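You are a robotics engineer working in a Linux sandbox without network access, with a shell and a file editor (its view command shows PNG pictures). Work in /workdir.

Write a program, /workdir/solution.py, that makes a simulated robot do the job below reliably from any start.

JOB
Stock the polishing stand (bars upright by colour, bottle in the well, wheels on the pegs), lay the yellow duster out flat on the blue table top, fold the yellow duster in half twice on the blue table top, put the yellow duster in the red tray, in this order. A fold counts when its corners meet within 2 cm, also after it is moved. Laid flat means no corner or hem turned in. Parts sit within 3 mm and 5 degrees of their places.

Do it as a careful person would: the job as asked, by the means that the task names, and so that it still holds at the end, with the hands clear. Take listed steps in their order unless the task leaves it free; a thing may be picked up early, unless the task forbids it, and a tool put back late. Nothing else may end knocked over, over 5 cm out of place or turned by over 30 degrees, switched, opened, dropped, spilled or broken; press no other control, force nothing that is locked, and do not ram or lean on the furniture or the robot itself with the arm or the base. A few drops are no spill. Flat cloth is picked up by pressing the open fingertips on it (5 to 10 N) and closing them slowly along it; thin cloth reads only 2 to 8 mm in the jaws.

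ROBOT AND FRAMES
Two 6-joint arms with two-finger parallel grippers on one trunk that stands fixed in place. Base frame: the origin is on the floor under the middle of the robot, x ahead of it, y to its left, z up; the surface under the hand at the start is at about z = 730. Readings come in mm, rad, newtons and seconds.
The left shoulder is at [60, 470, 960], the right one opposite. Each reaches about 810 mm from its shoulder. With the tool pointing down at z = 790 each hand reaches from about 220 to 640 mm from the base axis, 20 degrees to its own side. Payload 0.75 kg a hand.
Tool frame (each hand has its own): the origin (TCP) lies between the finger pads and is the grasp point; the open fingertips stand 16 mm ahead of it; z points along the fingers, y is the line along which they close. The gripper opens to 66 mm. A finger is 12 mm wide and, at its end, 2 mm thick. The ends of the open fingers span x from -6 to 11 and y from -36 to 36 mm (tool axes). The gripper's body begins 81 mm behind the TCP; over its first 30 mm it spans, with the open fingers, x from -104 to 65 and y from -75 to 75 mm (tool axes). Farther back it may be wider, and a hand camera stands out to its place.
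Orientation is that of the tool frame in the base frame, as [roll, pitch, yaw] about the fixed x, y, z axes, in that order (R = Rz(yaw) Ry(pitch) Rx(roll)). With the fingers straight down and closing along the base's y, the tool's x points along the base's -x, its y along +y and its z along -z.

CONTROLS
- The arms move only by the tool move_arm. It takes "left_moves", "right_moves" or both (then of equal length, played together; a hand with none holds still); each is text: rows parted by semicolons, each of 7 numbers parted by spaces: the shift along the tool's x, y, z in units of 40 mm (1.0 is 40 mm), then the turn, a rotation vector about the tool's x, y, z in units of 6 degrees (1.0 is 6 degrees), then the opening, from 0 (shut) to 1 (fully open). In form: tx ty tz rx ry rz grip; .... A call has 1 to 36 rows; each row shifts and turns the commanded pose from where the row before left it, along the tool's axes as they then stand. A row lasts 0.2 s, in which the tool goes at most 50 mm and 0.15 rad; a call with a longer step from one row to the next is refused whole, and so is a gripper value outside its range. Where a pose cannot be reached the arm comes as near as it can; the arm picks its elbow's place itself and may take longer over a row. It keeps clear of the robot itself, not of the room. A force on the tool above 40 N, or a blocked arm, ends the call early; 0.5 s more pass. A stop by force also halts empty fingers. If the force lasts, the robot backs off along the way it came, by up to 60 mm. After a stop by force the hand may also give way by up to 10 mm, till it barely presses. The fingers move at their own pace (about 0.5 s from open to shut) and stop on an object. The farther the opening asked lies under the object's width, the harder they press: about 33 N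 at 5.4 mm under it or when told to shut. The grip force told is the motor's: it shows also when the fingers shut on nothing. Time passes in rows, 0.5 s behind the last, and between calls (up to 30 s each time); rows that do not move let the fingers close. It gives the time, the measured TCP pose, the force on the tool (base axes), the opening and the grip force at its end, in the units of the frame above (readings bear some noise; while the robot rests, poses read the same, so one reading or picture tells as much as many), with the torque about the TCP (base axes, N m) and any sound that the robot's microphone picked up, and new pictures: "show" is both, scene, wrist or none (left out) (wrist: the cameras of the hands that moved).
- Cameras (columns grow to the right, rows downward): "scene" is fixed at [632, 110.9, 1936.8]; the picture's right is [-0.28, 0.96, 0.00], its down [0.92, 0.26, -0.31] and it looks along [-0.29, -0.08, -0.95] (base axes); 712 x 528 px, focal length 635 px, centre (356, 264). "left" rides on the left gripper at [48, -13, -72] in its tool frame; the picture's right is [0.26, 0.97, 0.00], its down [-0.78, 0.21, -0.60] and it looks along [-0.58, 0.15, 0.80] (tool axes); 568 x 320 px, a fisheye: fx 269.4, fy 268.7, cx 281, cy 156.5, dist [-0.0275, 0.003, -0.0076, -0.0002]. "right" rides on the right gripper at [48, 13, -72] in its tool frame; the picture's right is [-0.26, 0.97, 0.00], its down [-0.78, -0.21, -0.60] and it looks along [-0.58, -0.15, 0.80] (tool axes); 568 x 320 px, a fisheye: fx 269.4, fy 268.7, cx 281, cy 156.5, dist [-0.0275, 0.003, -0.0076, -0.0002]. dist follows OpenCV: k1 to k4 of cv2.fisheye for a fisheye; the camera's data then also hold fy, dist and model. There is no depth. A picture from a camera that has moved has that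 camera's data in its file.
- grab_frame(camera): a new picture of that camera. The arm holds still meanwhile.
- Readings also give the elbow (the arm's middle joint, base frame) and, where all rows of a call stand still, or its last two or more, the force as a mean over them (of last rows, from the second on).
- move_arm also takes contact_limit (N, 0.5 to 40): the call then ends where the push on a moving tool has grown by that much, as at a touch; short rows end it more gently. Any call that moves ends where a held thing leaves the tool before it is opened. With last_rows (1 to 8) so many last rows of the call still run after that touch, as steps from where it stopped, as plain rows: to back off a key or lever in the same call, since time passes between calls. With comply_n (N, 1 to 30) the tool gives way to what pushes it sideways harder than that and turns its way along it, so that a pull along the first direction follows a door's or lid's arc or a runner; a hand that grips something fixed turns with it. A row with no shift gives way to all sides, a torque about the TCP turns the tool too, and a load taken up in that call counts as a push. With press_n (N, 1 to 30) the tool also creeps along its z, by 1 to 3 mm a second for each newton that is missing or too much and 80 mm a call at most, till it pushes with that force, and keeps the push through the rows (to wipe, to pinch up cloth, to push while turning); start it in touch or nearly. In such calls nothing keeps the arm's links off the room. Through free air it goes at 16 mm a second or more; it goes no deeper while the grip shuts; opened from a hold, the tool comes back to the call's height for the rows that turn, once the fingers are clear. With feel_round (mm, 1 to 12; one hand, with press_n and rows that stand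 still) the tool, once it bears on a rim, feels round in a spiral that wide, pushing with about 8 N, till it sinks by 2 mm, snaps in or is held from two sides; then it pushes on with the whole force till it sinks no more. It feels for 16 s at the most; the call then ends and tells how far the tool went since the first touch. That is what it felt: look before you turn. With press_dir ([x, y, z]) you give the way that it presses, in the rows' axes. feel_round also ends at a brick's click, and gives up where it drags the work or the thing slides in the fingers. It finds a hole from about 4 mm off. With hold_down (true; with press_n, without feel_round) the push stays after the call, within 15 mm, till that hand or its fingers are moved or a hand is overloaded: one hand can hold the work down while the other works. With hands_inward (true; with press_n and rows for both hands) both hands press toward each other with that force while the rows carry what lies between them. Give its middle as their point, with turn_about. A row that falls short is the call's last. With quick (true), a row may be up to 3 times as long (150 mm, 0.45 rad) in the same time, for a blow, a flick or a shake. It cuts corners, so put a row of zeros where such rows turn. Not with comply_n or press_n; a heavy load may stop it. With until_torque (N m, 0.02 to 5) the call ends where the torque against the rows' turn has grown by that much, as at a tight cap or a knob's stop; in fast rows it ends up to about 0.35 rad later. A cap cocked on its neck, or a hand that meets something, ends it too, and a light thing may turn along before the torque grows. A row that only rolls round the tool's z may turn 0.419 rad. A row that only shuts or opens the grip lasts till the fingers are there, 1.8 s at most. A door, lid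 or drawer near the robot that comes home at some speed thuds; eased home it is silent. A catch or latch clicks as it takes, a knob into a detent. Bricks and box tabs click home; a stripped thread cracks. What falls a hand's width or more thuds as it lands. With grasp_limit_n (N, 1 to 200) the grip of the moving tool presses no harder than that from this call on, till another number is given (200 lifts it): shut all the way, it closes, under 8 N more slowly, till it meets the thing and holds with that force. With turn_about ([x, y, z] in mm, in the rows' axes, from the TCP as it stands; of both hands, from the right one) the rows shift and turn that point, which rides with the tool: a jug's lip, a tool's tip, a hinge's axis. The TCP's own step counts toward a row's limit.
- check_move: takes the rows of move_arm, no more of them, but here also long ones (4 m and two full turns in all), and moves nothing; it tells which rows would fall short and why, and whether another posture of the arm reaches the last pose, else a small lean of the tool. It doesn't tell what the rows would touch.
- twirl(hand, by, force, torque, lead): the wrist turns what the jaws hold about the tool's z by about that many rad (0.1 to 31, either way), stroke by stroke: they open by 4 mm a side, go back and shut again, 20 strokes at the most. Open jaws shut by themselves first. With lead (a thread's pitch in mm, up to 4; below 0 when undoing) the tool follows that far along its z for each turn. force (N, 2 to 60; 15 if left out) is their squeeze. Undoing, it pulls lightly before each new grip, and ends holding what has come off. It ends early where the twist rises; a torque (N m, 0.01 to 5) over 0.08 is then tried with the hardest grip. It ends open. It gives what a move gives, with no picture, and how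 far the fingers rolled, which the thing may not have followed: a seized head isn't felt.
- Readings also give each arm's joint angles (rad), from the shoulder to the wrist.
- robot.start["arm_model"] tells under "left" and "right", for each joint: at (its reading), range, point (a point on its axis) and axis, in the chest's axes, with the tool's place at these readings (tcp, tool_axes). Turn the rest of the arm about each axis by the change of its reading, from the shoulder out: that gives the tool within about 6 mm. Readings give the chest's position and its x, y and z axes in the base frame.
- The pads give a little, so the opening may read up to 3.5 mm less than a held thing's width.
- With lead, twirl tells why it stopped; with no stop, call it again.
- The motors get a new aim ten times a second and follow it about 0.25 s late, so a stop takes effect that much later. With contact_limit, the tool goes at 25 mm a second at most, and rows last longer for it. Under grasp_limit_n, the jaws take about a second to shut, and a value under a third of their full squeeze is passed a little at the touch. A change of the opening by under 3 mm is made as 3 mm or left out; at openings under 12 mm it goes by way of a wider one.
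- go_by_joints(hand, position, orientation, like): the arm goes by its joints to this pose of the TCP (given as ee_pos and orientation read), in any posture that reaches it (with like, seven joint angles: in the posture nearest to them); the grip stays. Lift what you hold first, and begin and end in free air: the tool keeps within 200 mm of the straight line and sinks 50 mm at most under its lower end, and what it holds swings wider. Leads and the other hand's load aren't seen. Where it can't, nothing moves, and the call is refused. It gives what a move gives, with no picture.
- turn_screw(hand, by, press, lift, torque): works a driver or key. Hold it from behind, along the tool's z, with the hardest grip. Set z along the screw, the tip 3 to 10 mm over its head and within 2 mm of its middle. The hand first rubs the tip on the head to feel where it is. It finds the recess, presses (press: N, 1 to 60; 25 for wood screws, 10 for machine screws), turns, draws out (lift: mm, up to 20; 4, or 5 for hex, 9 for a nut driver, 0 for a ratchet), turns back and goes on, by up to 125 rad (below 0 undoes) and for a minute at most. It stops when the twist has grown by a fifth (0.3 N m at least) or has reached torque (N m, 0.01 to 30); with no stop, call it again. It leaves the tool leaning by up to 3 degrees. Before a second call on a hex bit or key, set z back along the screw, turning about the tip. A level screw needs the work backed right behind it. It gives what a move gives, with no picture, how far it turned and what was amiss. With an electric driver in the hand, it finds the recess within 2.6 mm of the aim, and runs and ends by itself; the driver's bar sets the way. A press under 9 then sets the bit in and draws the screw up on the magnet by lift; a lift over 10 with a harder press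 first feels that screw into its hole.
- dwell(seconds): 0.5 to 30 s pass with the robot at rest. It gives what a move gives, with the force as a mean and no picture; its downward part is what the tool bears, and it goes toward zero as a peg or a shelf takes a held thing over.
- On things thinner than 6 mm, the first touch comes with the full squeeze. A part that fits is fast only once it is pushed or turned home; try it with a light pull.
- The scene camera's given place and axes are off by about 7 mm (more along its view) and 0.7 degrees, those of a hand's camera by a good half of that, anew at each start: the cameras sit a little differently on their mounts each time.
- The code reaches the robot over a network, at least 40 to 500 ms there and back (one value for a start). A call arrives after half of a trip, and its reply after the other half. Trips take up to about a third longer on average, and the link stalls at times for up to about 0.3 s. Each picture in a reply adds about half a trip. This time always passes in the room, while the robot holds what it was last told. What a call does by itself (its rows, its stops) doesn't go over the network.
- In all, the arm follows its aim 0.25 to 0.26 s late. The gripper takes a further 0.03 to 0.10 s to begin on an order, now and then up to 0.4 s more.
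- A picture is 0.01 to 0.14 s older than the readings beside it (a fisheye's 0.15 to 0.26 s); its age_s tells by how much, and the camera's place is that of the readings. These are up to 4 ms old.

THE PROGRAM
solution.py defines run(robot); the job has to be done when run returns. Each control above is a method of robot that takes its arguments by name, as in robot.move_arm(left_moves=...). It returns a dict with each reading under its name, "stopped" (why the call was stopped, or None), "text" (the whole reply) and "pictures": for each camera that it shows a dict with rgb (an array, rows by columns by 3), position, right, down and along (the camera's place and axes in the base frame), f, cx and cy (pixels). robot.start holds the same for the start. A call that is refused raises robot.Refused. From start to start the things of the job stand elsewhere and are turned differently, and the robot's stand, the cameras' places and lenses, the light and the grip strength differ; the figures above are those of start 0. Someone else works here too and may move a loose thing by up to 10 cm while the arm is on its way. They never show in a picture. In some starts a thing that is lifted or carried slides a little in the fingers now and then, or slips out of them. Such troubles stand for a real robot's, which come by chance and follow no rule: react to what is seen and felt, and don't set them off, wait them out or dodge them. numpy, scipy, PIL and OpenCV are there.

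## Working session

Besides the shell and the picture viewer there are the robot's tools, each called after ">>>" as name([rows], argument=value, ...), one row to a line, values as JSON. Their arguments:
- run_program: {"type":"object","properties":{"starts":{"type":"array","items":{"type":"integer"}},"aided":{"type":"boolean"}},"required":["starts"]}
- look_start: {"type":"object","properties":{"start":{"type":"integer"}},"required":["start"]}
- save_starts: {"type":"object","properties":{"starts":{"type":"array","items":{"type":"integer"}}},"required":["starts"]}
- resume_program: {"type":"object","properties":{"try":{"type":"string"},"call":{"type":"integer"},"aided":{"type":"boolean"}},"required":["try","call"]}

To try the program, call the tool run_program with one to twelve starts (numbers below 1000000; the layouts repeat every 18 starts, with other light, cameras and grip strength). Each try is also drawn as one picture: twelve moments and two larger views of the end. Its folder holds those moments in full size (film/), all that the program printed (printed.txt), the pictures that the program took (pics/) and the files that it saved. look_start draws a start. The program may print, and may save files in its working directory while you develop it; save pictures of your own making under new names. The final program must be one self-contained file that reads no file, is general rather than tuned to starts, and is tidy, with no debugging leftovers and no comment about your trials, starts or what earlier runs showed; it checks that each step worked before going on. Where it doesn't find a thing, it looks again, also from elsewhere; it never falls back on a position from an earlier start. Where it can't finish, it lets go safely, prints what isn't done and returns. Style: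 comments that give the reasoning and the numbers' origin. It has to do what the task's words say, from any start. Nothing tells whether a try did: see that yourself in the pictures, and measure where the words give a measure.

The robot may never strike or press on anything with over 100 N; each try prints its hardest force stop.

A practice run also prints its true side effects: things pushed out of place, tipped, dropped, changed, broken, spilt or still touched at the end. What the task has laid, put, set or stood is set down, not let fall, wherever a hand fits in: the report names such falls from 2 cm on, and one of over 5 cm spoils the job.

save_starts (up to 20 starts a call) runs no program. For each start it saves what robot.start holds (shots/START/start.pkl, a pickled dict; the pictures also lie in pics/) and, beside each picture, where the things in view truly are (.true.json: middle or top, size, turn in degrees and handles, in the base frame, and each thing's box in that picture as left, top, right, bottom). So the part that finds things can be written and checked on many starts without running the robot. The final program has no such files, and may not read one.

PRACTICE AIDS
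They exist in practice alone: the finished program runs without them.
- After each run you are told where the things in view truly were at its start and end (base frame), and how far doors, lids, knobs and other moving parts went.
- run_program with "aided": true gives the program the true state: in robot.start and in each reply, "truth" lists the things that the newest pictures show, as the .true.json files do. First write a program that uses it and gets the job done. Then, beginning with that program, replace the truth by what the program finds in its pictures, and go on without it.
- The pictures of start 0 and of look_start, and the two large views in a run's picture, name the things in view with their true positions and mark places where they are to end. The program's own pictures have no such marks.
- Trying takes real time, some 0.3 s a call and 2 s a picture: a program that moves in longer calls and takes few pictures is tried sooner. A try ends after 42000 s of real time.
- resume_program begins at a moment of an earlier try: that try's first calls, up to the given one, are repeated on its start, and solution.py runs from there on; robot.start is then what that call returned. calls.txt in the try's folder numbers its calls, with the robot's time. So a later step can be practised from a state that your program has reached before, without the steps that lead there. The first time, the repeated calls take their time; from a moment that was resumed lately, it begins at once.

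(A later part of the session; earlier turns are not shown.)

```bash
cd /workdir; python3 dev/seq.py 164 | cut -c1-250; cat > dev/fq.sh <<'E'
#!/bin/sh
# compact fold log of a run
cd /workdir; for d in runs/$1_start$2*; do echo "## ${d#*start}"; sed -n '/STOCKED\|resumed/,$p' $d/out.txt | grep -E '\] (= |LOST (fold|into)|overhang|grip |laid|W |LAYERS|STOP|STRAY|unroll out)|Error|Refused|Failed' | grep -v 'raise ' | sed -E 's/ [0-9]+s [0-9]+w\]//; s/^\[//; s/, /,/g; s/fold_first/F1/; s/fold_second/F2/; s/into_tray/TR/; s/ fill 0?/ /; s/short /s/; s/\. +/ /g;s/\.\]/]/; s/^[0-9]+ (overhang|grip|laid)/\1/; s/overhang/oh/; s/([0-9]\.[0-9])[0-9]( |$)/\1\2/g; s/ +/ /g; s/\[\[.*\]\] top [0-9]+ //; s/^[0-9]+ LAYERS [a-zA-Z0-9_]+/|/; s/^[0-9]+ W /  /; s/stopped in //' | awk '/^(oh|grip)| = /{printf "%s ", $0; next}{print}'; done
E
dev/fq.sh 164
```

```text
126 29T40F79L101S102 FLAT
127 28T53W!54W88I89L92I95O58
128 31T44T61W100I99L95F73L101I101S102 FLAT
129 29T69R69L100I101 FLAT
132 23T45R44W39L100I100 FLAT!!!!
133 30T57T39W!38W48T57T49T42W73
134 31T50W71L101 FLAT
135 31T44T46T43R42W76L!74W100
137 30T!33T56W77W94I94L69T43W97S101 FLAT53
138 27T39T57T46T41W91I92L100I100S102 FLAT
140 29T47T47W65T43T43T42T32T36T42
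142 32T41W44R48W76F73L77F76
## 126
267 = _ordered GAP [(16,2),(11,10)] [148 296] s9 .997 3 True | 2,-1,16 -5,284,34 -12,277,29 top 41
oh 23.8 skew 4.3 grip 2.3 depth 16.4 last -2 laid 2.3 [ 1.5 5.9 -7.5]
275 = F2 GAP [19 17] [148 149] s10 .979 2 True | 7,-2,9 3,-17,7 -3,-7,9 top 27
  before 279 jaws 39.6 low 4.6 7,-2,9 3,-17,7 -3,-7,9 top 27
  under 281 jaws 39.6 low 2.9 6,-3,9 2,-18,7 -5,-9,9 top 28
  held 283 jaws 8.1 low 8.2 7,-2,8 1,-17,7 -6,-7,9 top 30
  lifted 285 jaws 6.9 low 66.5 8,-2,5 1,-17,5 -5,-8,6 top 89
  laid 287 jaws 7.6 low 16.8 6,-1,7 0,-15,7 -7,-6,7 top 39
291 = TR GAP [16 16] [147 141] s15 .975 -4 True | 6,0,7 0,-15,6 -6,-5,7 top 35
299 = finish0 GAP [13 11] [149 133] s17 .979 -5 None | 4,1,11 1,-4,5 -6,-4,11 top 37
307 = finish1 GAP [11 11] [149 106] s24 .905 -22 None | 5,-2,5 1,-3,3 -6,-3,6 top 50
315 = finish2 GAP [12 10] [148 119] s22 .921 -23 None | 4,-5,3 1,-6,5 -6,-7,8 top 42
323 = finish3 GAP [12 11] [147 124] s13 .904 -25 None | 3,-1,3 -1,-3,4 -8,-4,7 top 43
## 127
317 unroll out of reach
<run_path>.Failed: time
## 128
338 = _ordered GAP [(65,64),(9,8)] [147 291] s12 .973 3 True | 7,3,4 -8,275,15 -72,267,24 top 42
oh 24.2 skew -0.8 grip 7.6 depth 15.9 last 16 laid 7.6 [ 1.2 6.1 -10.3]
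346 = F2 GAP [27 24] [151 155] s21 .985 2 False | 7,0,2 14,-19,13 8,-12,11 top 21
  before 351 jaws 39.6 low 4.4 7,0,2 14,-19,13 8,-12,11 top 21
  under 353 jaws 39.6 low 4.5 6,0,2 13,-19,13 7,-12,10 top 20
  held 355 jaws 4.0 low 7.0 7,0,2 16,-10,14 9,-1,14 top 24
  lifted 357 jaws 3.6 low 68.9 6,0,2 16,-9,13 8,-1,13 top 78
  laid 359 jaws 4.0 low 14.5 5,-2,2 15,-3,12 7,5,10 top 31
363 = TR GAP [19 15] [154 150] s13 .988 5 None | 5,-2,2 15,-3,11 7,5,10 top 26
371 = finish0 GAP [18 15] [152 149] s11 .991 4 None | 5,-2,2 14,-4,11 6,5,9 top 26
379 = finish1 GAP [18 14] [152 150] s12 .991 3 None | 5,-2,2 14,-3,11 6,5,10 top 22
384 STOP row 1 (left hand): the force on the tool passed its limit a
391 = finish2 GAP [18 18] [149 148] s11 .994 -4 None | 4,-2,2 9,-9,11 -4,3,8 top 26
396 STOP row 2 (left hand): the force on the tool passed its limit a
399 = finish3 GAP [17 15] [151 141] s4 1.000 -10 None | 4,-3,2 9,-12,9 0,-2,8 top 25
## 129
356 = _ordered GAP [(109,109),(85,78)] [149 295] s5 1.000 1 True | 0,0,0 87,247,-2 -37,136,31 top 45
oh 23.5 skew 3.9 grip 2.2 depth 17.6 last 38 laid 2.2 [ 0.9 9.2 -8.4]
364 = F2 GAP [(109,109),(85,78)] [148 148] s6 .997 2 True | 0,0,0 87,247,-2 -37,136,31 top 45
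  before 368 jaws 40.0 low 4.2 0,0,0 87,247,-2 -37,136,31 top 45
  under 370 jaws 40.0 low 4.6 0,0,0 87,247,-2 -37,136,31 top 45
  held 372 jaws 4.8 low 5.9 0,0,0 87,247,-2 -37,136,31 top 45
  lifted 374 jaws 4.4 low 65.5 0,0,0 87,247,-2 -37,136,31 top 45
  laid 376 jaws 4.4 low 13.0 0,0,0 87,247,-2 -37,136,31 top 45
380 = TR GAP [(109,109),(85,78)] [146 161] s8 .993 1 False | 0,0,0 87,247,-2 -37,136,31 top 45
389 = finish0 GAP [(109,109),(85,78)] [147 161] s9 .993 -4 None | 0,0,0 87,247,-2 -37,136,31 top 45
397 = finish1 GAP [(109,109),(85,78)] [148 148] s13 .904 -20 None | 0,0,0 87,247,-2 -37,136,31 top 45
405 = finish2 GAP [(109,109),(85,78)] [148 139] s9 .951 -16 None | 0,0,0 87,247,-2 -37,136,31 top 45
413 = finish3 GAP [(109,109),(85,78)] [148 142] s9 .953 -17 None | 0,0,0 87,247,-2 -37,136,31 top 45
## 132
274 = _ordered GAP [(10,10),(13,4)] [146 299] s3 1.003 0 True | -2,-3,13 -5,285,24 -15,286,22 top 42
oh 25.8 skew 1.1 grip 2.2 depth 17.9 last 18 laid 2.2 [-0.2 6.9 -7.6]
282 = F2 GAP [12 11] [147 148] s6 .998 0 True | 0,-2,3 -3,-3,6 -8,6,7 top 25
  before 286 jaws 40.0 low 5.0 0,-2,3 -3,-3,6 -8,6,7 top 25
  under 288 jaws 40.0 low 3.5 0,-3,3 -3,-4,6 -7,5,6 top 24
  held 290 jaws 0.0 low 7.1 1,-3,3 -3,-4,6 -7,5,6 top 24
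290 LOST TR ['into_tray','check_hold']
294 = TR GAP [12 11] [147 147] s5 .999 -2 False | 1,-3,3 -3,-4,6 -7,5,6 top 24
  before 299 jaws 40.0 low 3.4 1,-3,3 -3,-4,6 -7,5,6 top 24
  under 301 jaws 40.0 low 4.3 1,-3,3 -3,-4,6 -7,5,6 top 24
  held 303 jaws 0.0 low 7.2 0,-2,3 -3,-3,6 -7,6,6 top 24
303 LOST TR ['into_tray','check_hold']
307 = TR GAP [11 11] [147 147] s5 1.000 -2 False | 0,-2,3 -3,-3,6 -7,6,6 top 24
  before 311 jaws 40.0 low 4.0 0,-2,3 -3,-3,6 -7,6,6 top 24
  under 313 jaws 40.0 low 3.3 0,-2,3 -4,-3,6 -8,6,6 top 24
  held 315 jaws 0.0 low 8.2 0,-2,3 -4,-3,6 -8,6,6 top 24
315 LOST TR ['into_tray','check_hold']
319 = TR GAP [12 11] [147 147] s5 1.000 -4 False | 0,-2,3 -4,-3,6 -8,6,6 top 24
  before 323 jaws 40.0 low 5.2 0,-2,3 -4,-3,6 -8,6,6 top 24
  under 325 jaws 40.0 low 2.7 0,-3,3 -3,-4,6 -7,5,6 top 24
  held 327 jaws 0.0 low 7.9 0,-2,3 -3,-4,6 -7,6,6 top 24
327 LOST TR ['into_tray','check_hold']
331 = TR GAP [11 11] [147 147] s5 1.000 -4 False | 0,-2,3 -3,-4,6 -7,6,6 top 24
  before 337 jaws 40.0 low 4.1 0,-2,3 -3,-4,6 -7,6,6 top 24
  under 339 jaws 40.0 low 3.2 0,-2,3 -3,-4,6 -7,6,6 top 23
  held 341 jaws 0.0 low 7.9 0,-2,3 -4,-3,6 -7,6,6 top 24
## 133
<run_path>.Failed: time
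## 134
323 = _ordered GAP [(33,32),(10,10)] [148 292] s6 .987 1 True | 8,-6,2 1,274,47 -28,260,42 top 53
oh 20.9 skew -2.8 grip 2.3 depth 14.6 last 24 laid 2.3 [ 3.1 9 -6.6]
331 = F2 GAP [22 22] [151 148] s6 .993 -1 True | 8,-6,1 15,-9,3 -4,2,5 top 25
  before 335 jaws 40.0 low 5.1 8,-6,1 15,-9,3 -4,2,5 top 25
  under 337 jaws 40.0 low 3.0 7,-6,1 14,-8,3 -5,3,5 top 26
  held 339 jaws 8.8 low 5.0 8,-6,1 15,-9,3 -2,9,5 top 27
  lifted 341 jaws 8.8 low 68.5 7,-6,1 14,-8,3 -2,11,5 top 86
  laid 343 jaws 8.8 low 11.1 6,-6,2 14,-7,3 -1,17,5 top 27
347 = TR GAP [28 28] [152 148] s8 .996 0 True | 6,-6,1 14,-7,3 -1,17,5 top 26
355 = finish0 GAP [24 24] [152 139] s6 .980 -1 None | 6,-6,1 14,-7,3 0,12,5 top 27
363 = finish1 GAP [19 19] [152 145] s6 .995 -3 None | 6,-4,1 13,-4,2 -3,6,5 top 23
364 unroll out of reach
365 = finish2 GAP [19 19] [152 145] s6 .994 -3 None | 6,-4,1 13,-4,2 -3,6,5 top 23
373 = finish3 GAP [21 21] [151 147] s4 1.001 -3 None | 5,-5,1 13,-5,3 -3,8,5 top 23
## 135
<run_path>.Failed: time
## 137
336 = _ordered GAP [(16,16),(11,8)] [147 309] s14 .993 -2 False | 12,11,0 23,289,34 19,282,27 top 41
<run_path>.Failed: time
## 138
327 = _ordered GAP [(9,8),(10,10)] [148 293] s6 .996 2 True | 0,10,2 2,283,38 -4,278,34 top 43
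oh 23.7 skew 3.0 grip 2.5 depth 16.5 last -6 laid 2.5 [ 3.4 5.6 -7.3]
335 = F2 GAP [13 11] [149 150] s4 .999 3 True | 2,3,0 5,-5,10 -1,4,10 top 16
  before 339 jaws 39.5 low 4.2 2,3,0 5,-5,10 -1,4,10 top 16
  under 341 jaws 39.7 low 1.8 3,2,0 6,-5,10 0,4,10 top 21
  held 343 jaws 8.9 low 4.1 3,2,0 5,-4,11 0,13,8 top 20
  lifted 345 jaws 8.7 low 74.8 2,3,0 4,-4,12 -1,14,7 top 89
  laid 347 jaws 8.7 low 13.9 1,0,1 2,-4,13 1,16,8 top 31
351 = TR GAP [21 20] [147 149] s7 .996 0 True | 1,-1,1 3,-4,13 1,16,8 top 23
359 = finish0 GAP [26 25] [147 148] s7 .998 2 None | 1,0,1 3,-4,12 0,21,7 top 20
364 STOP row 2 (left hand): the force on the tool passed its limit a
370 = finish1 GAP [(82,72),(36,36)] [ 87 178] s45 1.234 1 None | -1,-177,-93 35,-177,-92 -18,-70,39 top 241
378 = finish2 GAP [(104,101),(49,49)] [ 98 158] s33 1.297 5 None | -81,-138,-94 -32,-142,-93 -100,-14,26 top 231
## 140
<run_path>.Failed: time
## 142
<run_path>.Failed: time
```

```bash
cd /workdir && cat > dev/crop.py <<'E'
"""python3 dev/crop.py cols scale x0,x1,y0,y1 run:nums"""
import sys; sys.path.insert(0,'/workdir/dev')
from off import *
x0,x1,y0,y1=map(int,sys.argv[3].split(',')); ims=[]; labels=[]
for a in sys.argv[4:]:
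    run,nums=a.split(':')
    for n in nums.split(','):
        im=load('/workdir/runs/%s/v%03d.pkl'%(run,int(n))).rgb[y0:y1,x0:x1].astype(float); ims.append(np.ascontiguousarray((im*230/np.percentile(im,99)).clip(0,255).astype(np.uint8))); labels.append(run.split('start')[-1]+' '+n)
show(ims,int(sys.argv[1]),float(sys.argv[2]),labels)
E
python3 dev/crop.py 5 0.85 110,470,0,300 164_start126:279,281,283,285,287 164_start128:351,353,355,357,359 164_start134:335,337,339,341,343 164_start138:339,341,343,345,347 164_start132:286,288,290 164_start129:372,374
```

```text
(no output)
```

View /workdir/v/a.png

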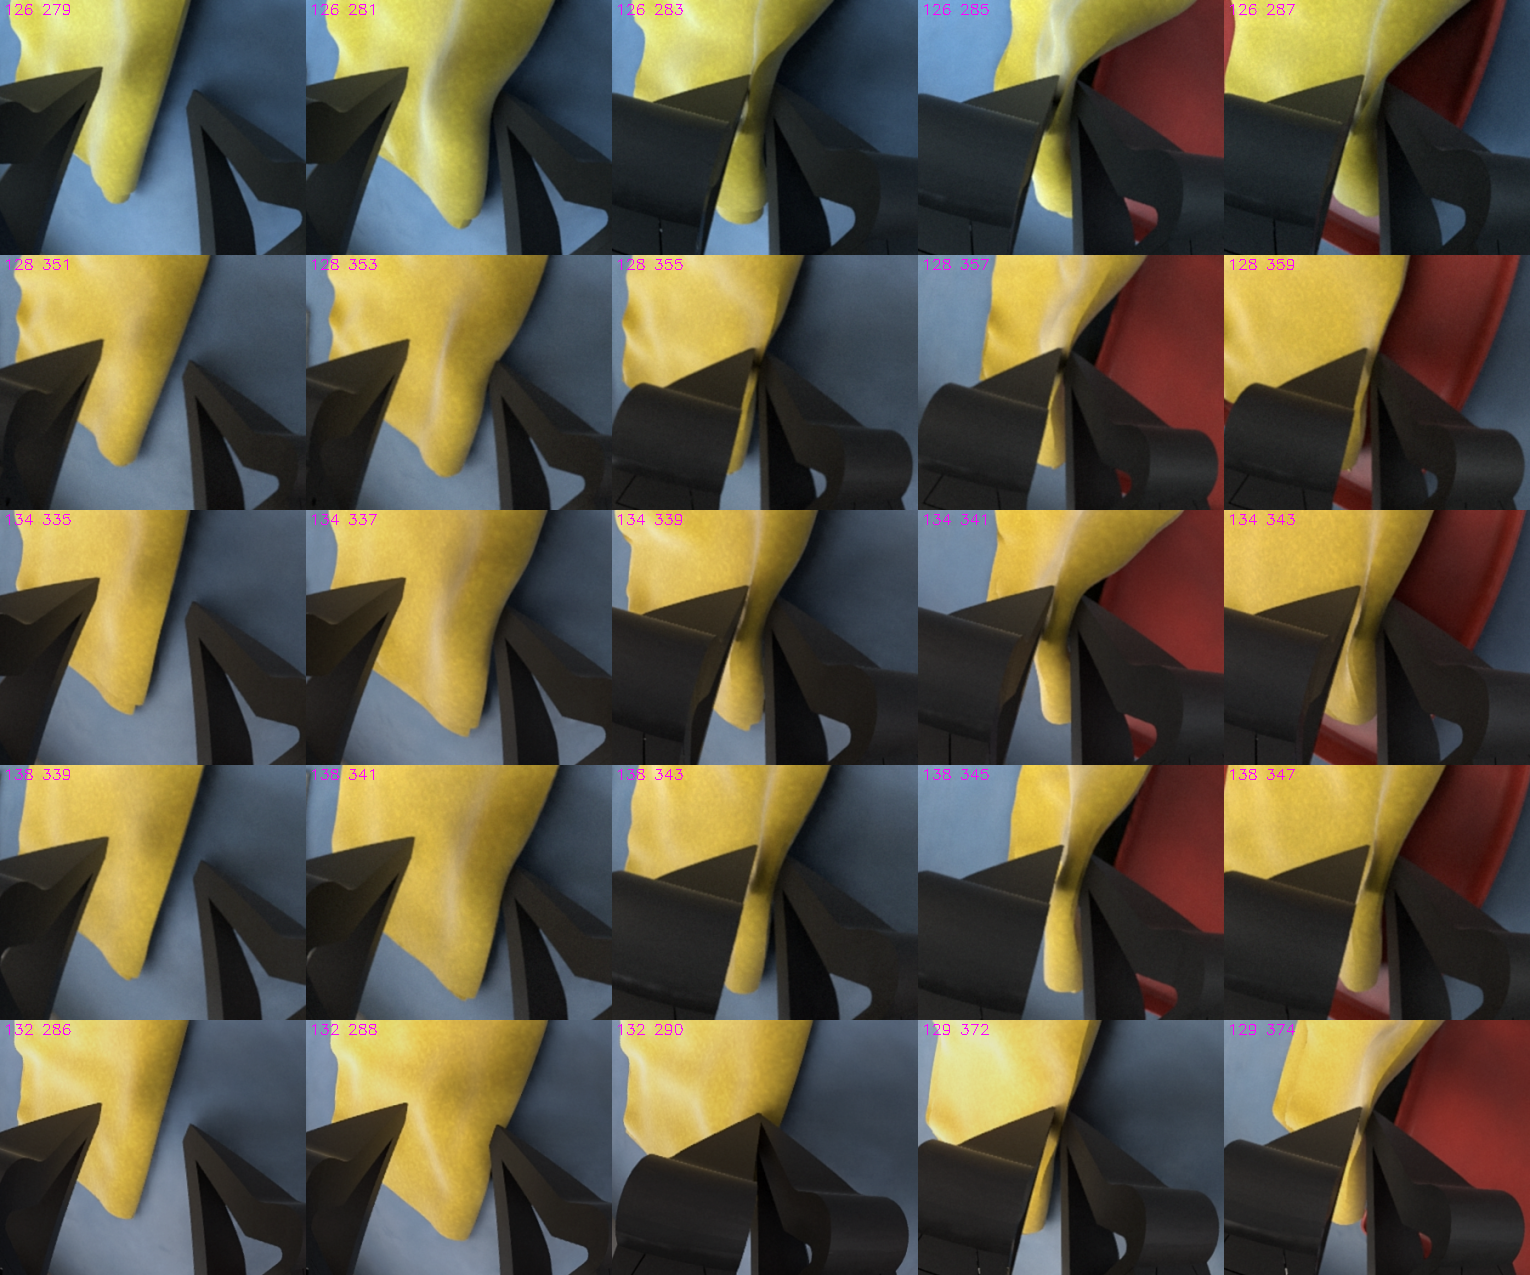

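```bash
cd /workdir && wc -l src/*.py && cat src/80_fold.py
```

```text
   103 src/00_head.py
   234 src/10_arm.py
   219 src/20_vision.py
   313 src/30_world.py
   218 src/40_parts.py
    78 src/45_room.py
   365 src/50_stock.py
   219 src/55_cloth.py
   266 src/60_hands.py
   342 src/70_duster.py
   176 src/80_fold.py
    35 src/90_job.py
  2568 total
# ---------------------------------------------------------------- folding, and the tray
#
# A pinch on the table gets only the top layer. So the doubled duster is laid with its left end on the tray's rim,
# where a finger can get under it, and the second fold leaves a bulge that serves the same purpose.

HALF = SIDE / 2
SPINE_SPAN = 46.0                       # a pinch this wide bends the duster sharply where the first fold is to be
IN_JAWS = 13.0                          # so much of that fold's bend stands in the jaws
# How far before their end, and how high, the fingertips go as they lay the doubled duster. The hems touch down on a
# shallow ramp, so that the table sweeps curled corners open. Then comes the arc that keeps a dragging chain just taut.
DOUBLE_LAY = [(155, HALF + 14), (155, HALF - 7), (94, 110), (61, 81), (28, 48), (3, 23), (0, 20)]
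OVERHANG = 22.0                         # enough for a grip; more would sag into the tray
RAMP_LOSS = 2.0                         # what the ramp up to the rim takes of the length, less the hems' roundness
SCOOP = 19.0                            # a finger that goes deeper under the packet pushes its layers along
GAPE = 40.0


def gliding(arm, stations, speed):
    """A path from where a hand stands through stations. Each has a point for the fingertips and, in degrees,
    the heading, the lean, and how far the fingers trail behind as the hand goes to its left."""
    heading, pitch, back = Rotation.from_matrix(arm.pose.R @ DOWN).as_euler("ZXY", degrees=True)
    rows = paced([(*tips(arm), heading, -back, -pitch), *((*point, *angles) for point, *angles in stations)], speed)
    return [tips_at(row[:3], *row[3:] * (DEG, DEG, -DEG)) for row in rows[1:]]


def levelled(pose, point):
    """A hand that leans as at this pose, but with its jaws level and its fingertips at a point."""
    heading, _, back = Rotation.from_matrix(pose.R @ DOWN).as_euler("ZXY")
    return tips_at(point, heading, -back)


def gaping(shut, width, way=UP):
    """The pose at which only the finger on the side `way` has moved to open the jaws to a width."""
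    return shut.moved(width / 2 * shut.R[:, 1] * np.sign(shut.R[:, 1] @ way))


K = dict(side=69, over=3, dR=-2, low=20, spy=False)  # dbg


class Folder(Spreader):

    def rim_before(self, point):
        """The nearest point of the outer edge of the tray's rim along the lane."""
        return self.tray((self.tray.inv()(at(point, 0))[0], -TRAY_HALF, 0))[:2]

    def fold_first(self, cloth):
        """Lift the duster by its middle line, so that the halves hang down evenly and no corner is bent in the jaws.
        Then draw it onto the table toward the robot, with the hems trailing."""
        _, ahead, _ = cloth.frame()
        corners = cloth.quad()
        right, left = (corners[np.argsort(side * corners @ left_of(ahead))[:2]].mean(0) for side in (1, -1))
        across = unit(left - right)
        # The near half comes to lie underneath, where the fold's bend takes 7 mm more of it.
        centre, width = cloth.chord((left + right) / 2 + 3.5 * ahead, across, 24)
        pair = self.best_pair(*(self.pinch_options(arm, centre + (side * (width / 2 - 13) + 2) * across, across, (0,), SPINE_SPAN)
                                for arm, side in zip(self.arms, (1, -1))))
        if not pair:
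            self.slide(cloth, -angle_of(ahead), self.bed - (5, 8))
            raise Lost
        # The slack that the duster lay with is drawn out, so that the fold runs straight between the hands.
        apart = self.pinch_both(*pair[1:], SPINE_SPAN, together=True) + np.clip(0.7 * (SIDE - width), 0, 6)
        goals = {arm: arm.pose.raised(TABLE_Z + 32 - tips(arm)[2]) for arm in self.arms}
        for _ in range(2):              # the aims have crept under the table top, so the first call falls short
            self.bear({arm: line(arm.pose, goal, 10) for arm, goal in goals.items()})
        x = max(PLATFORM_X + 140, self.tray.p[0] - TRAY_HALF + 5)
        end, here = np.array([x, self.rim_before((x + 60, 0))[1] + OVERHANG + RAMP_LOSS - HALF]), (tips(self.left) + tips(self.right)) / 2
        points = [at(here, 70), at(here, HALF + 26), *(at(end + step * X, height + TRAY_RIM / 2) for step, height in DOUBLE_LAY)]
        self.carry_both(points[:4], apart, 15, slope=TRAY_RIM / apart)
        self.carry_both(points[4:], apart, 22, slope=TRAY_RIM / apart)
        # The rear fingers stay while the jaws open, and then stroke down what stood in them.
        widths = (13.0, 32.0, 50.0)
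        self.play({arm: [arm.pose.moved((-width / 2, 0, 0)) for width in widths] for arm in self.arms}, dict.fromkeys(self.arms, widths))
        self.play({arm: through([arm.pose, *(levelled(arm.pose, at(tips(arm)[:2] - 28 * X, floor + height)) for height in (12, 70))], 10)
                   for arm, floor in zip(self.arms, (TRAY_RIM, 0))})

    def strip_ends(self, cloth):
        """The point at which the strip's middle line crosses the rim, and its right end. Both are taken from the
        open edge, on which the corners lie."""
        middle, ahead, _ = cloth.frame()
        left = left_of(ahead)
        on_rim = middle + (self.rim_before(middle) - middle) @ left * left
        crossing = cloth_in(cloth.view, TRAY_RIM + 2).edge(on_rim - 14 * left, ahead, 8) + 14 * left - K["side"] * ahead
        return crossing, cloth.edge(cloth.edge(middle - (HALF - 26) * left, ahead, 15) - K["side"] * ahead, -left, 40)

    def overhang(self, cloth):
        return SIDE - RAMP_LOSS - norm(np.subtract(*self.strip_ends(cloth)))

    def fold_second(self, cloth):
        """Take both layers flat between the fingers where they overhang the rim, and lay that end on the other."""
        arm, (crossing, right) = self.left, self.strip_ends(cloth)
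        ahead = cloth.frame()[1]
        left, heading = left_of(ahead), angle_of(ahead)

        def hand(inside, height, width):
            return gaping(tips_at(at(crossing + inside * left, height), heading, 0, -45 * DEG), max(width, 6))

        note("overhang", self.overhang(cloth), "skew", (crossing - right) @ ahead)
        self.fly(arm, hand(45, 80, GAPE), opening=GAPE)
        self.go(arm, hand(45, 12, GAPE), hand(14, 9, GAPE), speed=12)
        widths = closing(GAPE, 7)
        self.play({arm: [hand(11, np.interp(width, (13, GAPE), (TRAY_RIM + 3, 9)), width) for width in widths]}, {arm: widths})
        self.check_hold(arm)
        # The end may sag, so the length of the duster tells better than the picture how deep the grip is.
        held = tips(arm)[:2]
        depth, skew = SIDE - RAMP_LOSS - (held - right) @ left, (crossing - right) @ ahead
        hinge = right + (held - crossing) @ ahead * ahead + HALF * left
        radius, goal = HALF - depth + K["dR"], at(hinge - (HALF - depth + K["over"]) * left, K["low"])
        # The fingers turn with the end as far as the arm's reach allows, lest they crease it.
        last = max(pitch for pitch in range(-30, 41, 2) if pitch == -30 or arm.room(tips_at(goal - (0, 25, 0), heading, 0, pitch * DEG)) > 0.02)
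        note("grip", arm.width, "depth", depth, "last", last)
        stations = [(at(hinge + radius * np.cos(angle * DEG) * left + skew * max(0.0, 1 - angle / 70) * ahead,
                        radius * np.sin(angle * DEG) + LAYER * (1 + angle / 90)), heading / DEG, 0, np.interp(angle, (40, 90, 130), (45, 0, -last)))
                    for angle in (25, 45, 70, 90, 115, 140, 160)]
        self.bear({arm: gliding(arm, stations + [(goal, heading / DEG, 0, -last)], 14)})
        note("laid", arm.width, tips(arm) - goal)
        # The finger under the end is drawn out, and the other one strokes the end down.
        out, low = np.r_[-left, 0], tips(arm)[2]
        opened = [gaping(arm.pose, width, -out) for width in (13, 20)]
        self.play({arm: opened}, {arm: (13, 20)})
        self.go(arm, opened[-1].moved(24 * out + (TABLE_Z + 15 - low) * UP), opened[-1].moved(28 * out + 50 * UP), speed=10)

    def into_tray(self, cloth):
        """Take the packet by its second fold, which bulges so that a slanting finger slides under it, and draw it
        over the rim into the tray. Hung up, its layers would shift on each other."""
        arm, (middle, ahead, size) = self.left, cloth.frame()
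        out, widths = np.r_[left_of(ahead), 0], closing(GAPE, 7)
        # Any lower, the fingertip would stick on the table.
        shut = tips_at(at(middle, 4.5) + (size[1] / 2 - SCOOP) * out, angle_of(ahead), -8 * DEG, -38 * DEG)
        before = gaping(shut, GAPE).moved((SCOOP + 10) * out)
        note("scoop", arm.room(before), arm.room(shut), self.obstacles().clearance(before(hand_points(40))), self.obstacles().clearance(shut(hand_points(6))))
        self.fly(arm, before.raised(60), opening=GAPE)
        self.go(arm, before.raised(4), speed=15)
        self.settle({arm: before})
        if K["spy"]: wpeek(self, "before")  # dbg
        self.go(arm, gaping(shut, GAPE), speed=6)
        if K["spy"]: wpeek(self, "under")  # dbg
        self.play({arm: [gaping(shut, max(width, 6)) for width in widths]}, {arm: widths})
        if K["spy"]: wpeek(self, "held")  # dbg
        self.check_hold(arm)
        way, heading = self.tray.R[:2, 1], self.tray.yaw / DEG
        end = self.tray.p[:2] + (HALF / 2 - SCOOP + 10) * way
        stations = [(at(tips(arm)[:2] + 12 * way, 40), angle_of(ahead) / DEG, -8, 38)]
        stations += [(at(end - step * way, height), heading, -8, trail)
                     for step, height, trail in ((170, 70, 30), (70, 70, 28), (15, 36, 28), (0, 15, 25))]
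        self.bear({arm: gliding(arm, stations[:2], 14)})  # dbg
        if K["spy"]: wpeek(self, "lifted"); stations = stations[2:]  # dbg
        self.bear({arm: gliding(arm, stations, 14)})
        if K["spy"]: wpeek(self, "laid")  # dbg
        self.let_go(arm)

    def in_tray(self, cloth):
        return np.abs(self.tray.inv()(np.c_[cloth.outline, np.zeros(len(cloth.outline))])[:, :2]).max() < TRAY_HALF

    def fold_and_stow(self, cloth):
        """Take the flat duster through both folds and into the tray. False if it has to be spread anew."""
        # Each step with the height at which the outline then lies, and the test that it has to pass.
        steps = [(self.fold_first, 2 * LAYER, lambda cloth: cloth.folded(SIDE) and abs(self.overhang(cloth) - OVERHANG - 4) < 16),
                 (self.fold_second, 3 * LAYER, lambda cloth: cloth.folded(HALF)),
                 (self.into_tray, 3 * LAYER + TRAY_FLOOR, lambda cloth: cloth.folded(HALF) and self.in_tray(cloth))]
        as_before = lambda cloth: cloth.flat(BLUNT + 4)
        for step, height, worked in steps:
            for _ in range(4):
                try:
                    step(cloth)
                except Lost:
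                    note("LOST", step.__name__, [l.split(", in ")[1] for l in traceback.format_exc().split("\n") if ", in " in l][1:])
                    pass
                self.release()
                cloth = self.duster(height)
                report(self, step.__name__, cloth, worked(cloth))  # dbg
                if worked(cloth) or not as_before(cloth):
                    break
            if not worked(cloth):
                return False
            as_before = worked
        return True
```

```bash
cd /workdir && cat src/60_hands.py src/90_job.py
```

```text
# ---------------------------------------------------------------- pinching and carrying cloth

PINCH = np.array([TIP_X, 0.0, TIP])     # where the fingertips meet, in the tool frame
SPAN = 36.0                             # the opening with which a pinch begins; from less the cloth slips out
PRESS = 6.0                             # N; with the joints' friction the fingertips then press about 9
TILTS = np.arange(-24, 79, 3) * DEG
# Corner points of what the hand has within the box of its body: bracket, rails, camera, wrist and fingers.
HAND_SHAPE = np.vstack([box_points(-104, 0, -42, 42, -111, -81), box_points(-28, 28, -75, 75, -111, -81),
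                        box_points(30, 72, -34, 34, -110, -61), box_points(-45, 45, -45, 45, -260, -140),
                        box_points(-2, 9, -20, 20, TIP, TIP)])


class Lost(Exception):
    """A hand did not get the duster, or no longer has it."""


def tips_at(point, heading, lean=0.0, pitch=0.0, roll=0.0):
    """A hand with its fingertips at a point, and the ridge in its jaws along `heading`. The fingers swing from
    straight down by `lean` along the ridge, which leaves the jaws level, and then by `pitch` to its left."""
    R = rot(pitch * rot_z(heading)[:, 0]) @ hand_turn(heading, lean) @ rot_z(-roll)
    return Pose(point - R @ PINCH, R)


def reaching(arm, point, heading, least=-np.inf, roll=0.0):
    """Such poses for each of the TILTS in the arm's plane, with no less lean than `least`."""
    off = bearing(arm, point) - heading
    leans = np.maximum(least, np.arcsin(np.sin(TILTS) * np.cos(off)))
    pitches = np.arctan(np.tan(TILTS) * np.sin(off))
    return [tips_at(point, heading, lean, pitch, roll) for lean, pitch in zip(leans, pitches)]


def least_lean(apart):
    """Hands that face each other have to lean apart by so much, or their brackets meet."""
    return min(36 * DEG, (255 - apart) * 0.22 * DEG)


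def tips(arm):
    return arm.pose(PINCH)


def holding(arm):
    return 0.8 < arm.width < 16         # empty jaws read 0, a pinch of the duster 2 and more


def closing(span, step):
    """Openings, one for each row, that shut the jaws slowly. They take no small steps under 12 mm."""
    return np.r_[np.linspace(span, 13, int(span / step) - 1)[1:], 0, 0]


def angle_of(way):
    return np.arctan2(way[1], way[0])


def left_of(way):
    return np.array([-way[1], way[0]])


def bearing(arm, point):
    """The heading from the shoulder to a point: leaning this way lengthens the reach most."""
    return angle_of(point[:2] - arm.shoulder[:2])


def skid(arm, point):
    """How far a hand slides outward as it presses there and its soft joints give: 5 mm at a reach of 650."""
    out = (point - arm.shoulder) * (1, 1, 0) / 650
    return 5.5 * out * norm(out)


def heading_of(pose):
    """The heading that a hand has when it is set upright by the shortest turn."""
    axis = np.cross(pose.R[:, 2], -UP)
    return angle_of(-rot(unit(axis) * np.arctan2(norm(axis), -pose.R[2, 2])) @ pose.R[:, 0])


def hands_gaps(lefts, rights):
    """The gap between the hands for each pair of these poses: the widest slab that fits between them."""
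    yaw = angle_of(lefts[0](PINCH) - rights[0](PINCH))
    normals = np.array([(rot_z(yaw + turn * DEG) @ rot_y(tilt * DEG))[:, 0]
                        for turn in (-30, 0, 30) for tilt in range(-45, 46, 15)]).T
    left, right = (np.array([pose(HAND_SHAPE) for pose in poses]) @ normals for poses in (lefts, rights))
    return (left.min(1)[:, None] - right.max(1)).max(2)


def forearm_gap(arm, pose, other):
    """How near the other hand, at its pose, is to the axis of this arm's forearm."""
    return norm(np.linspace(*arm.joints_at(arm.solve(pose)), 12)[:, None] - other(HAND_BODY)).min()


def paced(stations, speed):
    """One row of numbers for each row of a move through these stations."""
    lengths = np.r_[0, np.cumsum(norm(np.diff(stations, axis=0)) + 1e-3)]
    marks = lengths[-1] * np.r_[0, eased(lengths[-1] / speed)]
    return np.array([np.interp(marks, lengths, column) for column in np.transpose(stations)]).T


def flinging(end, way, start, run, length):
    """The points, one for each row, at which the fingertips fling out what hangs `length` below them, and lay it down.

    Let straight down, its lower end would as likely turn under as not. So the hands go along `way` for half of its
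    swing, from `start` to `run` beyond the `end`, and drop as it whips out ahead of them. Then they draw it back, slowly
    lest it slide on. The numbers are those that opened the worst curled ends in a model of a hanging chain.
    """
    low = 0.54 * length
    swing = [(start, length + 40), (0.47 * start + 0.53 * run, length + 22), (run, length + 40), (run - 32, min(length, low + 122))]
    drag = paced([(run - 46, low), (0.56 * (run - 46), 0.8 * low), (0.24 * (run - 46), 0.45 * low), (8, 24), (0, 9)], 28)
    return [at(end + step * way, height) for step, height in [*swing, *drag]]


class Pincher(Stocker):
    rolls = None                        # by how much each hand, as it pinched, was turned from facing the other

    def carried(self, arm, options, quick_rows):
        """A path through one of each row's poses: it tilts the hand as little and as smoothly as the reach and
        the things around allow. The first row of `options` is where the hand stands."""
        offs = np.array([rotvec(arm.pose.R @ pose.R.T) for pose in options[0]])
        first = np.argmin(norm(offs))
        columns, body = self.obstacles(), hand_points(8)
        change, calm_rows = np.abs(TILTS - TILTS[:, None]), len(options) - 1 - quick_rows
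        totals, rows, choices, joints = 9 * change[first], [], [], []
        for k, poses in enumerate(options[1:], 1):
            askew = rot(offs[first] * max(0.0, 1 - k / max(12, 0.6 * calm_rows)))     # what the hand is turned otherwise goes out on the way
            rows.append([Pose(pose(PINCH) - askew @ pose.R @ PINCH, askew @ pose.R) for pose in poses])
            joints.append(np.array([arm.solve(pose) for pose in rows[-1]]))
            rooms = np.minimum(joints[-1] - arm.low, arm.high - joints[-1]).min(1)
            gaps = np.array([min(columns.clearance(pose(body)), pose(HAND_BODY)[:, 2].min() - TABLE_Z) for pose in rows[-1]])
            steps = change + 99 * (change > (7 if k <= calm_rows else 19) * DEG)
            if k > calm_rows:           # a joint turns 0.4 rad in a row; for more, the row lasts longer
                steps = steps + 20 * (np.abs(joints[-1][:, None] - joints[-2]).max(2) - 0.36).clip(0)
            choices.append((totals + steps).argmin(1))
            totals = (totals + steps).min(1) + 0.3 * np.abs(TILTS) + 100 * (0.05 - rooms).clip(0) + 0.3 * (15 - gaps).clip(0)
            totals += (0.75 - joints[-1][:, 2]).clip(0)     # with the elbow bent less, under 2 cm of reach are left
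        path, k = [], totals.argmin()
        for poses, choice in zip(rows[::-1], choices[::-1]):
            path.insert(0, poses[k])
            k = choice[k]
        gap, room = min(columns.clearance(pose(body)) for pose in path), min(arm.room(pose) for pose in path)  # dbg
        if gap < 8 or room < 0: note("CARRY TIGHT", arm.name, gap, room)  # dbg
        return path

    def carry(self, arm, points, heading=None, speed=22.0, fling=()):
        """Take the fingertips through the points, and then through those of a `fling`, one in each row.
        By the last of the former the hand is turned to `heading`, or else in line with the arm."""
        points = paced([tips(arm), *points], speed)
        near, far = bearing(arm, points[0]), bearing(arm, points[-1])
        headings = np.linspace(near + wrap(heading_of(arm.pose) - near),
                               far + (0.0 if heading is None else wrap(heading - far)), len(points))
        rows = [*zip(points, headings), *((point, headings[-1]) for point in fling)]
        self.bear({arm: self.carried(arm, [reaching(arm, *row) for row in rows], len(fling))}, len(fling))

    def carry_both(self, middles, apart, speed=22.0, toe=0.0, fling=(), slope=0.0):
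        """The same for the middle between both hands' fingertips. By the second point the hands are so far apart
        and side by side, the line between them rising to the left by the angle `slope`. With `toe` they turn
        the ends of what they hold away from the robot."""
        left, right = tips(self.left), tips(self.right)
        undone = np.maximum(0.0, 1 - np.arange(len(middles) + 1) / 2)
        yaws, spans = undone * wrap(angle_of(left - right) - np.pi / 2), apart + undone * (norm(left - right) - apart)
        slopes = slope + undone * (np.arcsin(unit(left - right)[2]) - slope)
        stations = [*paced(np.c_[[(left + right) / 2, *middles], 200 * yaws, slopes, spans], speed),     # a turn counts 200 mm a rad
                    *((*point, 0.0, slope, apart) for point in fling)]
        paths = {arm: self.carried(arm, [
            reaching(arm, (x, y, z) + side * span / 2 * rot_z(turn / 200) @ (0, np.cos(rise), np.sin(rise)), turn / 200 - side * np.pi / 2,
                     least_lean(span), self.rolls[arm.name] - side * toe)
            for x, y, z, turn, rise, span in stations], len(fling))
            for arm, side in zip(self.arms, (1, -1))}
        gap = min(hands_gaps([a], [b]).min() for a, b in zip(*paths.values()))  # dbg
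        if gap < 10: note("HANDS TIGHT", gap)  # dbg
        self.bear(paths, len(fling))

    def bear(self, paths, quick_rows=0):
        """Play paths, their last rows in a quick call, and make sure that the hands still hold."""
        count = len(next(iter(paths.values()))) - quick_rows
        for part, options in [(slice(count), {})] + [(slice(count, None), {"quick": True})] * (quick_rows > 0):
            if self.play({arm: path[part] for arm, path in paths.items()}, **options):
                raise Lost
            self.check_hold(*paths)

    def check_hold(self, *arms):
        if not all(holding(arm) for arm in arms):
            raise Lost

    def pinch_options(self, arm, spot, along, turns, span):
        """(cost, pose) for the ways to pinch at a spot, with the ridge turned from the direction `along` by
        one of `turns`. Upright and unturned is best."""
        columns, points, ahead = self.obstacles(), hand_points(span), bearing(arm, spot)
        options = []
        for turn, flip in itertools.product(np.multiply(turns, DEG), (0, np.pi)):
            heading = angle_of(along) + turn + flip
            off = abs(wrap(heading - ahead))
            for lean in np.arange(-36, 37, 6) * DEG if off < 150 * DEG else ():
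                pose = tips_at(at(spot, 0), heading, lean)
                if min(arm.room(pose), arm.room(hovering(pose, 75))) > 0.02:
                    gap = min(columns.clearance(pose(points)), columns.clearance(hovering(pose, 75)(points)))
                    if gap > 4:
                        options.append((1.5 * abs(lean) + lean ** 2 + abs(turn) + 0.25 * off - min(gap, 20) / 20, pose))
        return options

    def pinch_pose(self, arm, spot, along, turns=(0,), span=SPAN):
        """The best of those poses, or None."""
        options = self.pinch_options(arm, spot, along, turns, span)
        return min(options, key=lambda option: option[0], default=(0, None))[1]

    def best_pair(self, lefts, rights):
        """Of both hands' options, the cheapest pair (cost, left pose, right pose) that leaves room between the
        hands, and with which the wrists can turn till the hands are side by side; or None."""
        if not lefts or not rights:
            return None
        turn = wrap(np.pi / 2 - angle_of(lefts[0][1](PINCH) - rights[0][1](PINCH)))
        costs = [np.array([cost + 99 * (abs(wrap(heading_of(pose) - bearing(arm, pose.p)) + turn) > 145 * DEG)
                           for cost, pose in options]) for arm, options in zip(self.arms, (lefts, rights))]
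        lefts, rights = ([pose for _, pose in options] for options in (lefts, rights))
        totals = costs[0][:, None] + costs[1] + 99 * (hands_gaps(lefts, rights) < 15) + abs(turn) / 2
        for i, k in zip(*np.unravel_index(totals.argsort(axis=None), totals.shape)):
            if totals[i, k] > 50 or abs(turn) > 112 * DEG:
                return None
            # Closer than 65 mm the robot takes the arms to meet.
            if min(forearm_gap(self.left, lefts[i], rights[k]), forearm_gap(self.right, rights[k], lefts[i])) > 70:
                return totals[i, k], lefts[i], rights[k]
        return None

    def pinch_both(self, left, right, span=SPAN, together=False):
        """Pinch at both poses, the nearer one first, since the other arm reaches over it. Returns their distance.

        Closing `together`, both hands press before either draws the duster out of shape.
        """
        facing = angle_of(left(PINCH) - right(PINCH))
        self.rolls = {"left": heading_of(left) - facing - np.pi, "right": heading_of(right) - facing}
        for arm, pose in sorted(zip(self.arms, (left, right)), key=lambda pair: pair[1].p[0]):
            if together:
                self.touch(arm, pose.moved(-skid(arm, pose.p)), span, PRESS)
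            else:
                self.pinch(arm, pose, span)
        if together:
            # Meanwhile they draw apart a little, or the ridge between them would come out crooked.
            rows = {arm: [(side * 0.6 * rot_z(facing)[:, 0], np.zeros(3), width, arm.side) for width in closing(span, 5)]
                    for arm, side in zip(self.arms, (1, -1))}
            if self.send(rows, {"grasp_limit_n": 200}):
                self.hold_still({arm: 0 for arm in self.arms}, 2)       # the ridge shifting in the jaws can stop them
            note("pinched both", self.left.width, self.right.width)
            self.check_hold(*self.arms)
        return norm(tips(self.left) - tips(self.right))

    def touch(self, arm, pose, span, force):
        """Come down on the table at a pose, the fingers `span` apart."""
        if pose is None:
            raise Lost
        self.fly(arm, hovering(pose, 75), opening=span)
        self.go(arm, hovering(pose, 18), speed=15)
        self.play({arm: [pose.raised(9)]})
        self.press(arm, force, 8)
        note("pressed", arm.name, tips(arm), arm.pose.p - pose.p, arm.force, "heading", heading_of(pose) / DEG, "lean", np.arccos(min(1, -pose.R[2, 2])) / DEG)

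    def stroke(self, arm, path, widths, force):
        """Go through a path on the table while the fingertips keep pressing."""
        self.play({arm: path}, {arm: widths}, pressing=True, press_n=force, press_dir=list(arm.aim_R.T @ -UP), grasp_limit_n=200)

    def pinch(self, arm, pose, span=SPAN):
        """Press the open fingertips on the table at a pose and close them."""
        self.touch(arm, pose, span, PRESS)
        widths = closing(span, 6)
        self.stroke(arm, [arm.pose] * len(widths), widths, PRESS)
        note("pinched", arm.name, arm.pose.p - pose.p, arm.force, arm.width)
        self.check_hold(arm)

    def let_go(self, *arms):
        self.hold_still({arm: 24.0 for arm in arms}, 2)
        self.play({arm: line(arm.pose, hovering(arm.pose, FLIGHT), 15) for arm in arms})
# ---------------------------------------------------------------- the job

def see_to_stand(world):
    """Stock the stand. Returns what isn't done."""
    try:
        world.stock()
    except Failed as reason:
        world.park()
        return [str(reason)]
    return []


def see_to_duster(world):
    """Spread, fold and stow the duster, anew if a fold comes out untidy. Returns what isn't done."""
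    try:
        while not world.fold_and_stow(world.spread()):
            pass
    except (Failed, Lost):
        return ["the duster is not folded twice and in the tray"]
    return []


def run(robot):
    world = Folder(robot)
    try:
        world.calibrate()
        if not any(world.find_tray(world.look()) for _ in range(3)):
            raise Failed("the tray was not found")
        see_to_stand(world)
        # The duster has been swung about beside the stand, so that is checked once more in the end.
        undone = see_to_duster(world) + see_to_stand(world)
    except (Failed, robot.Refused) as reason:
        undone = ["the job: %s" % reason]
    for words in undone:
        print("Not done:", words)
```

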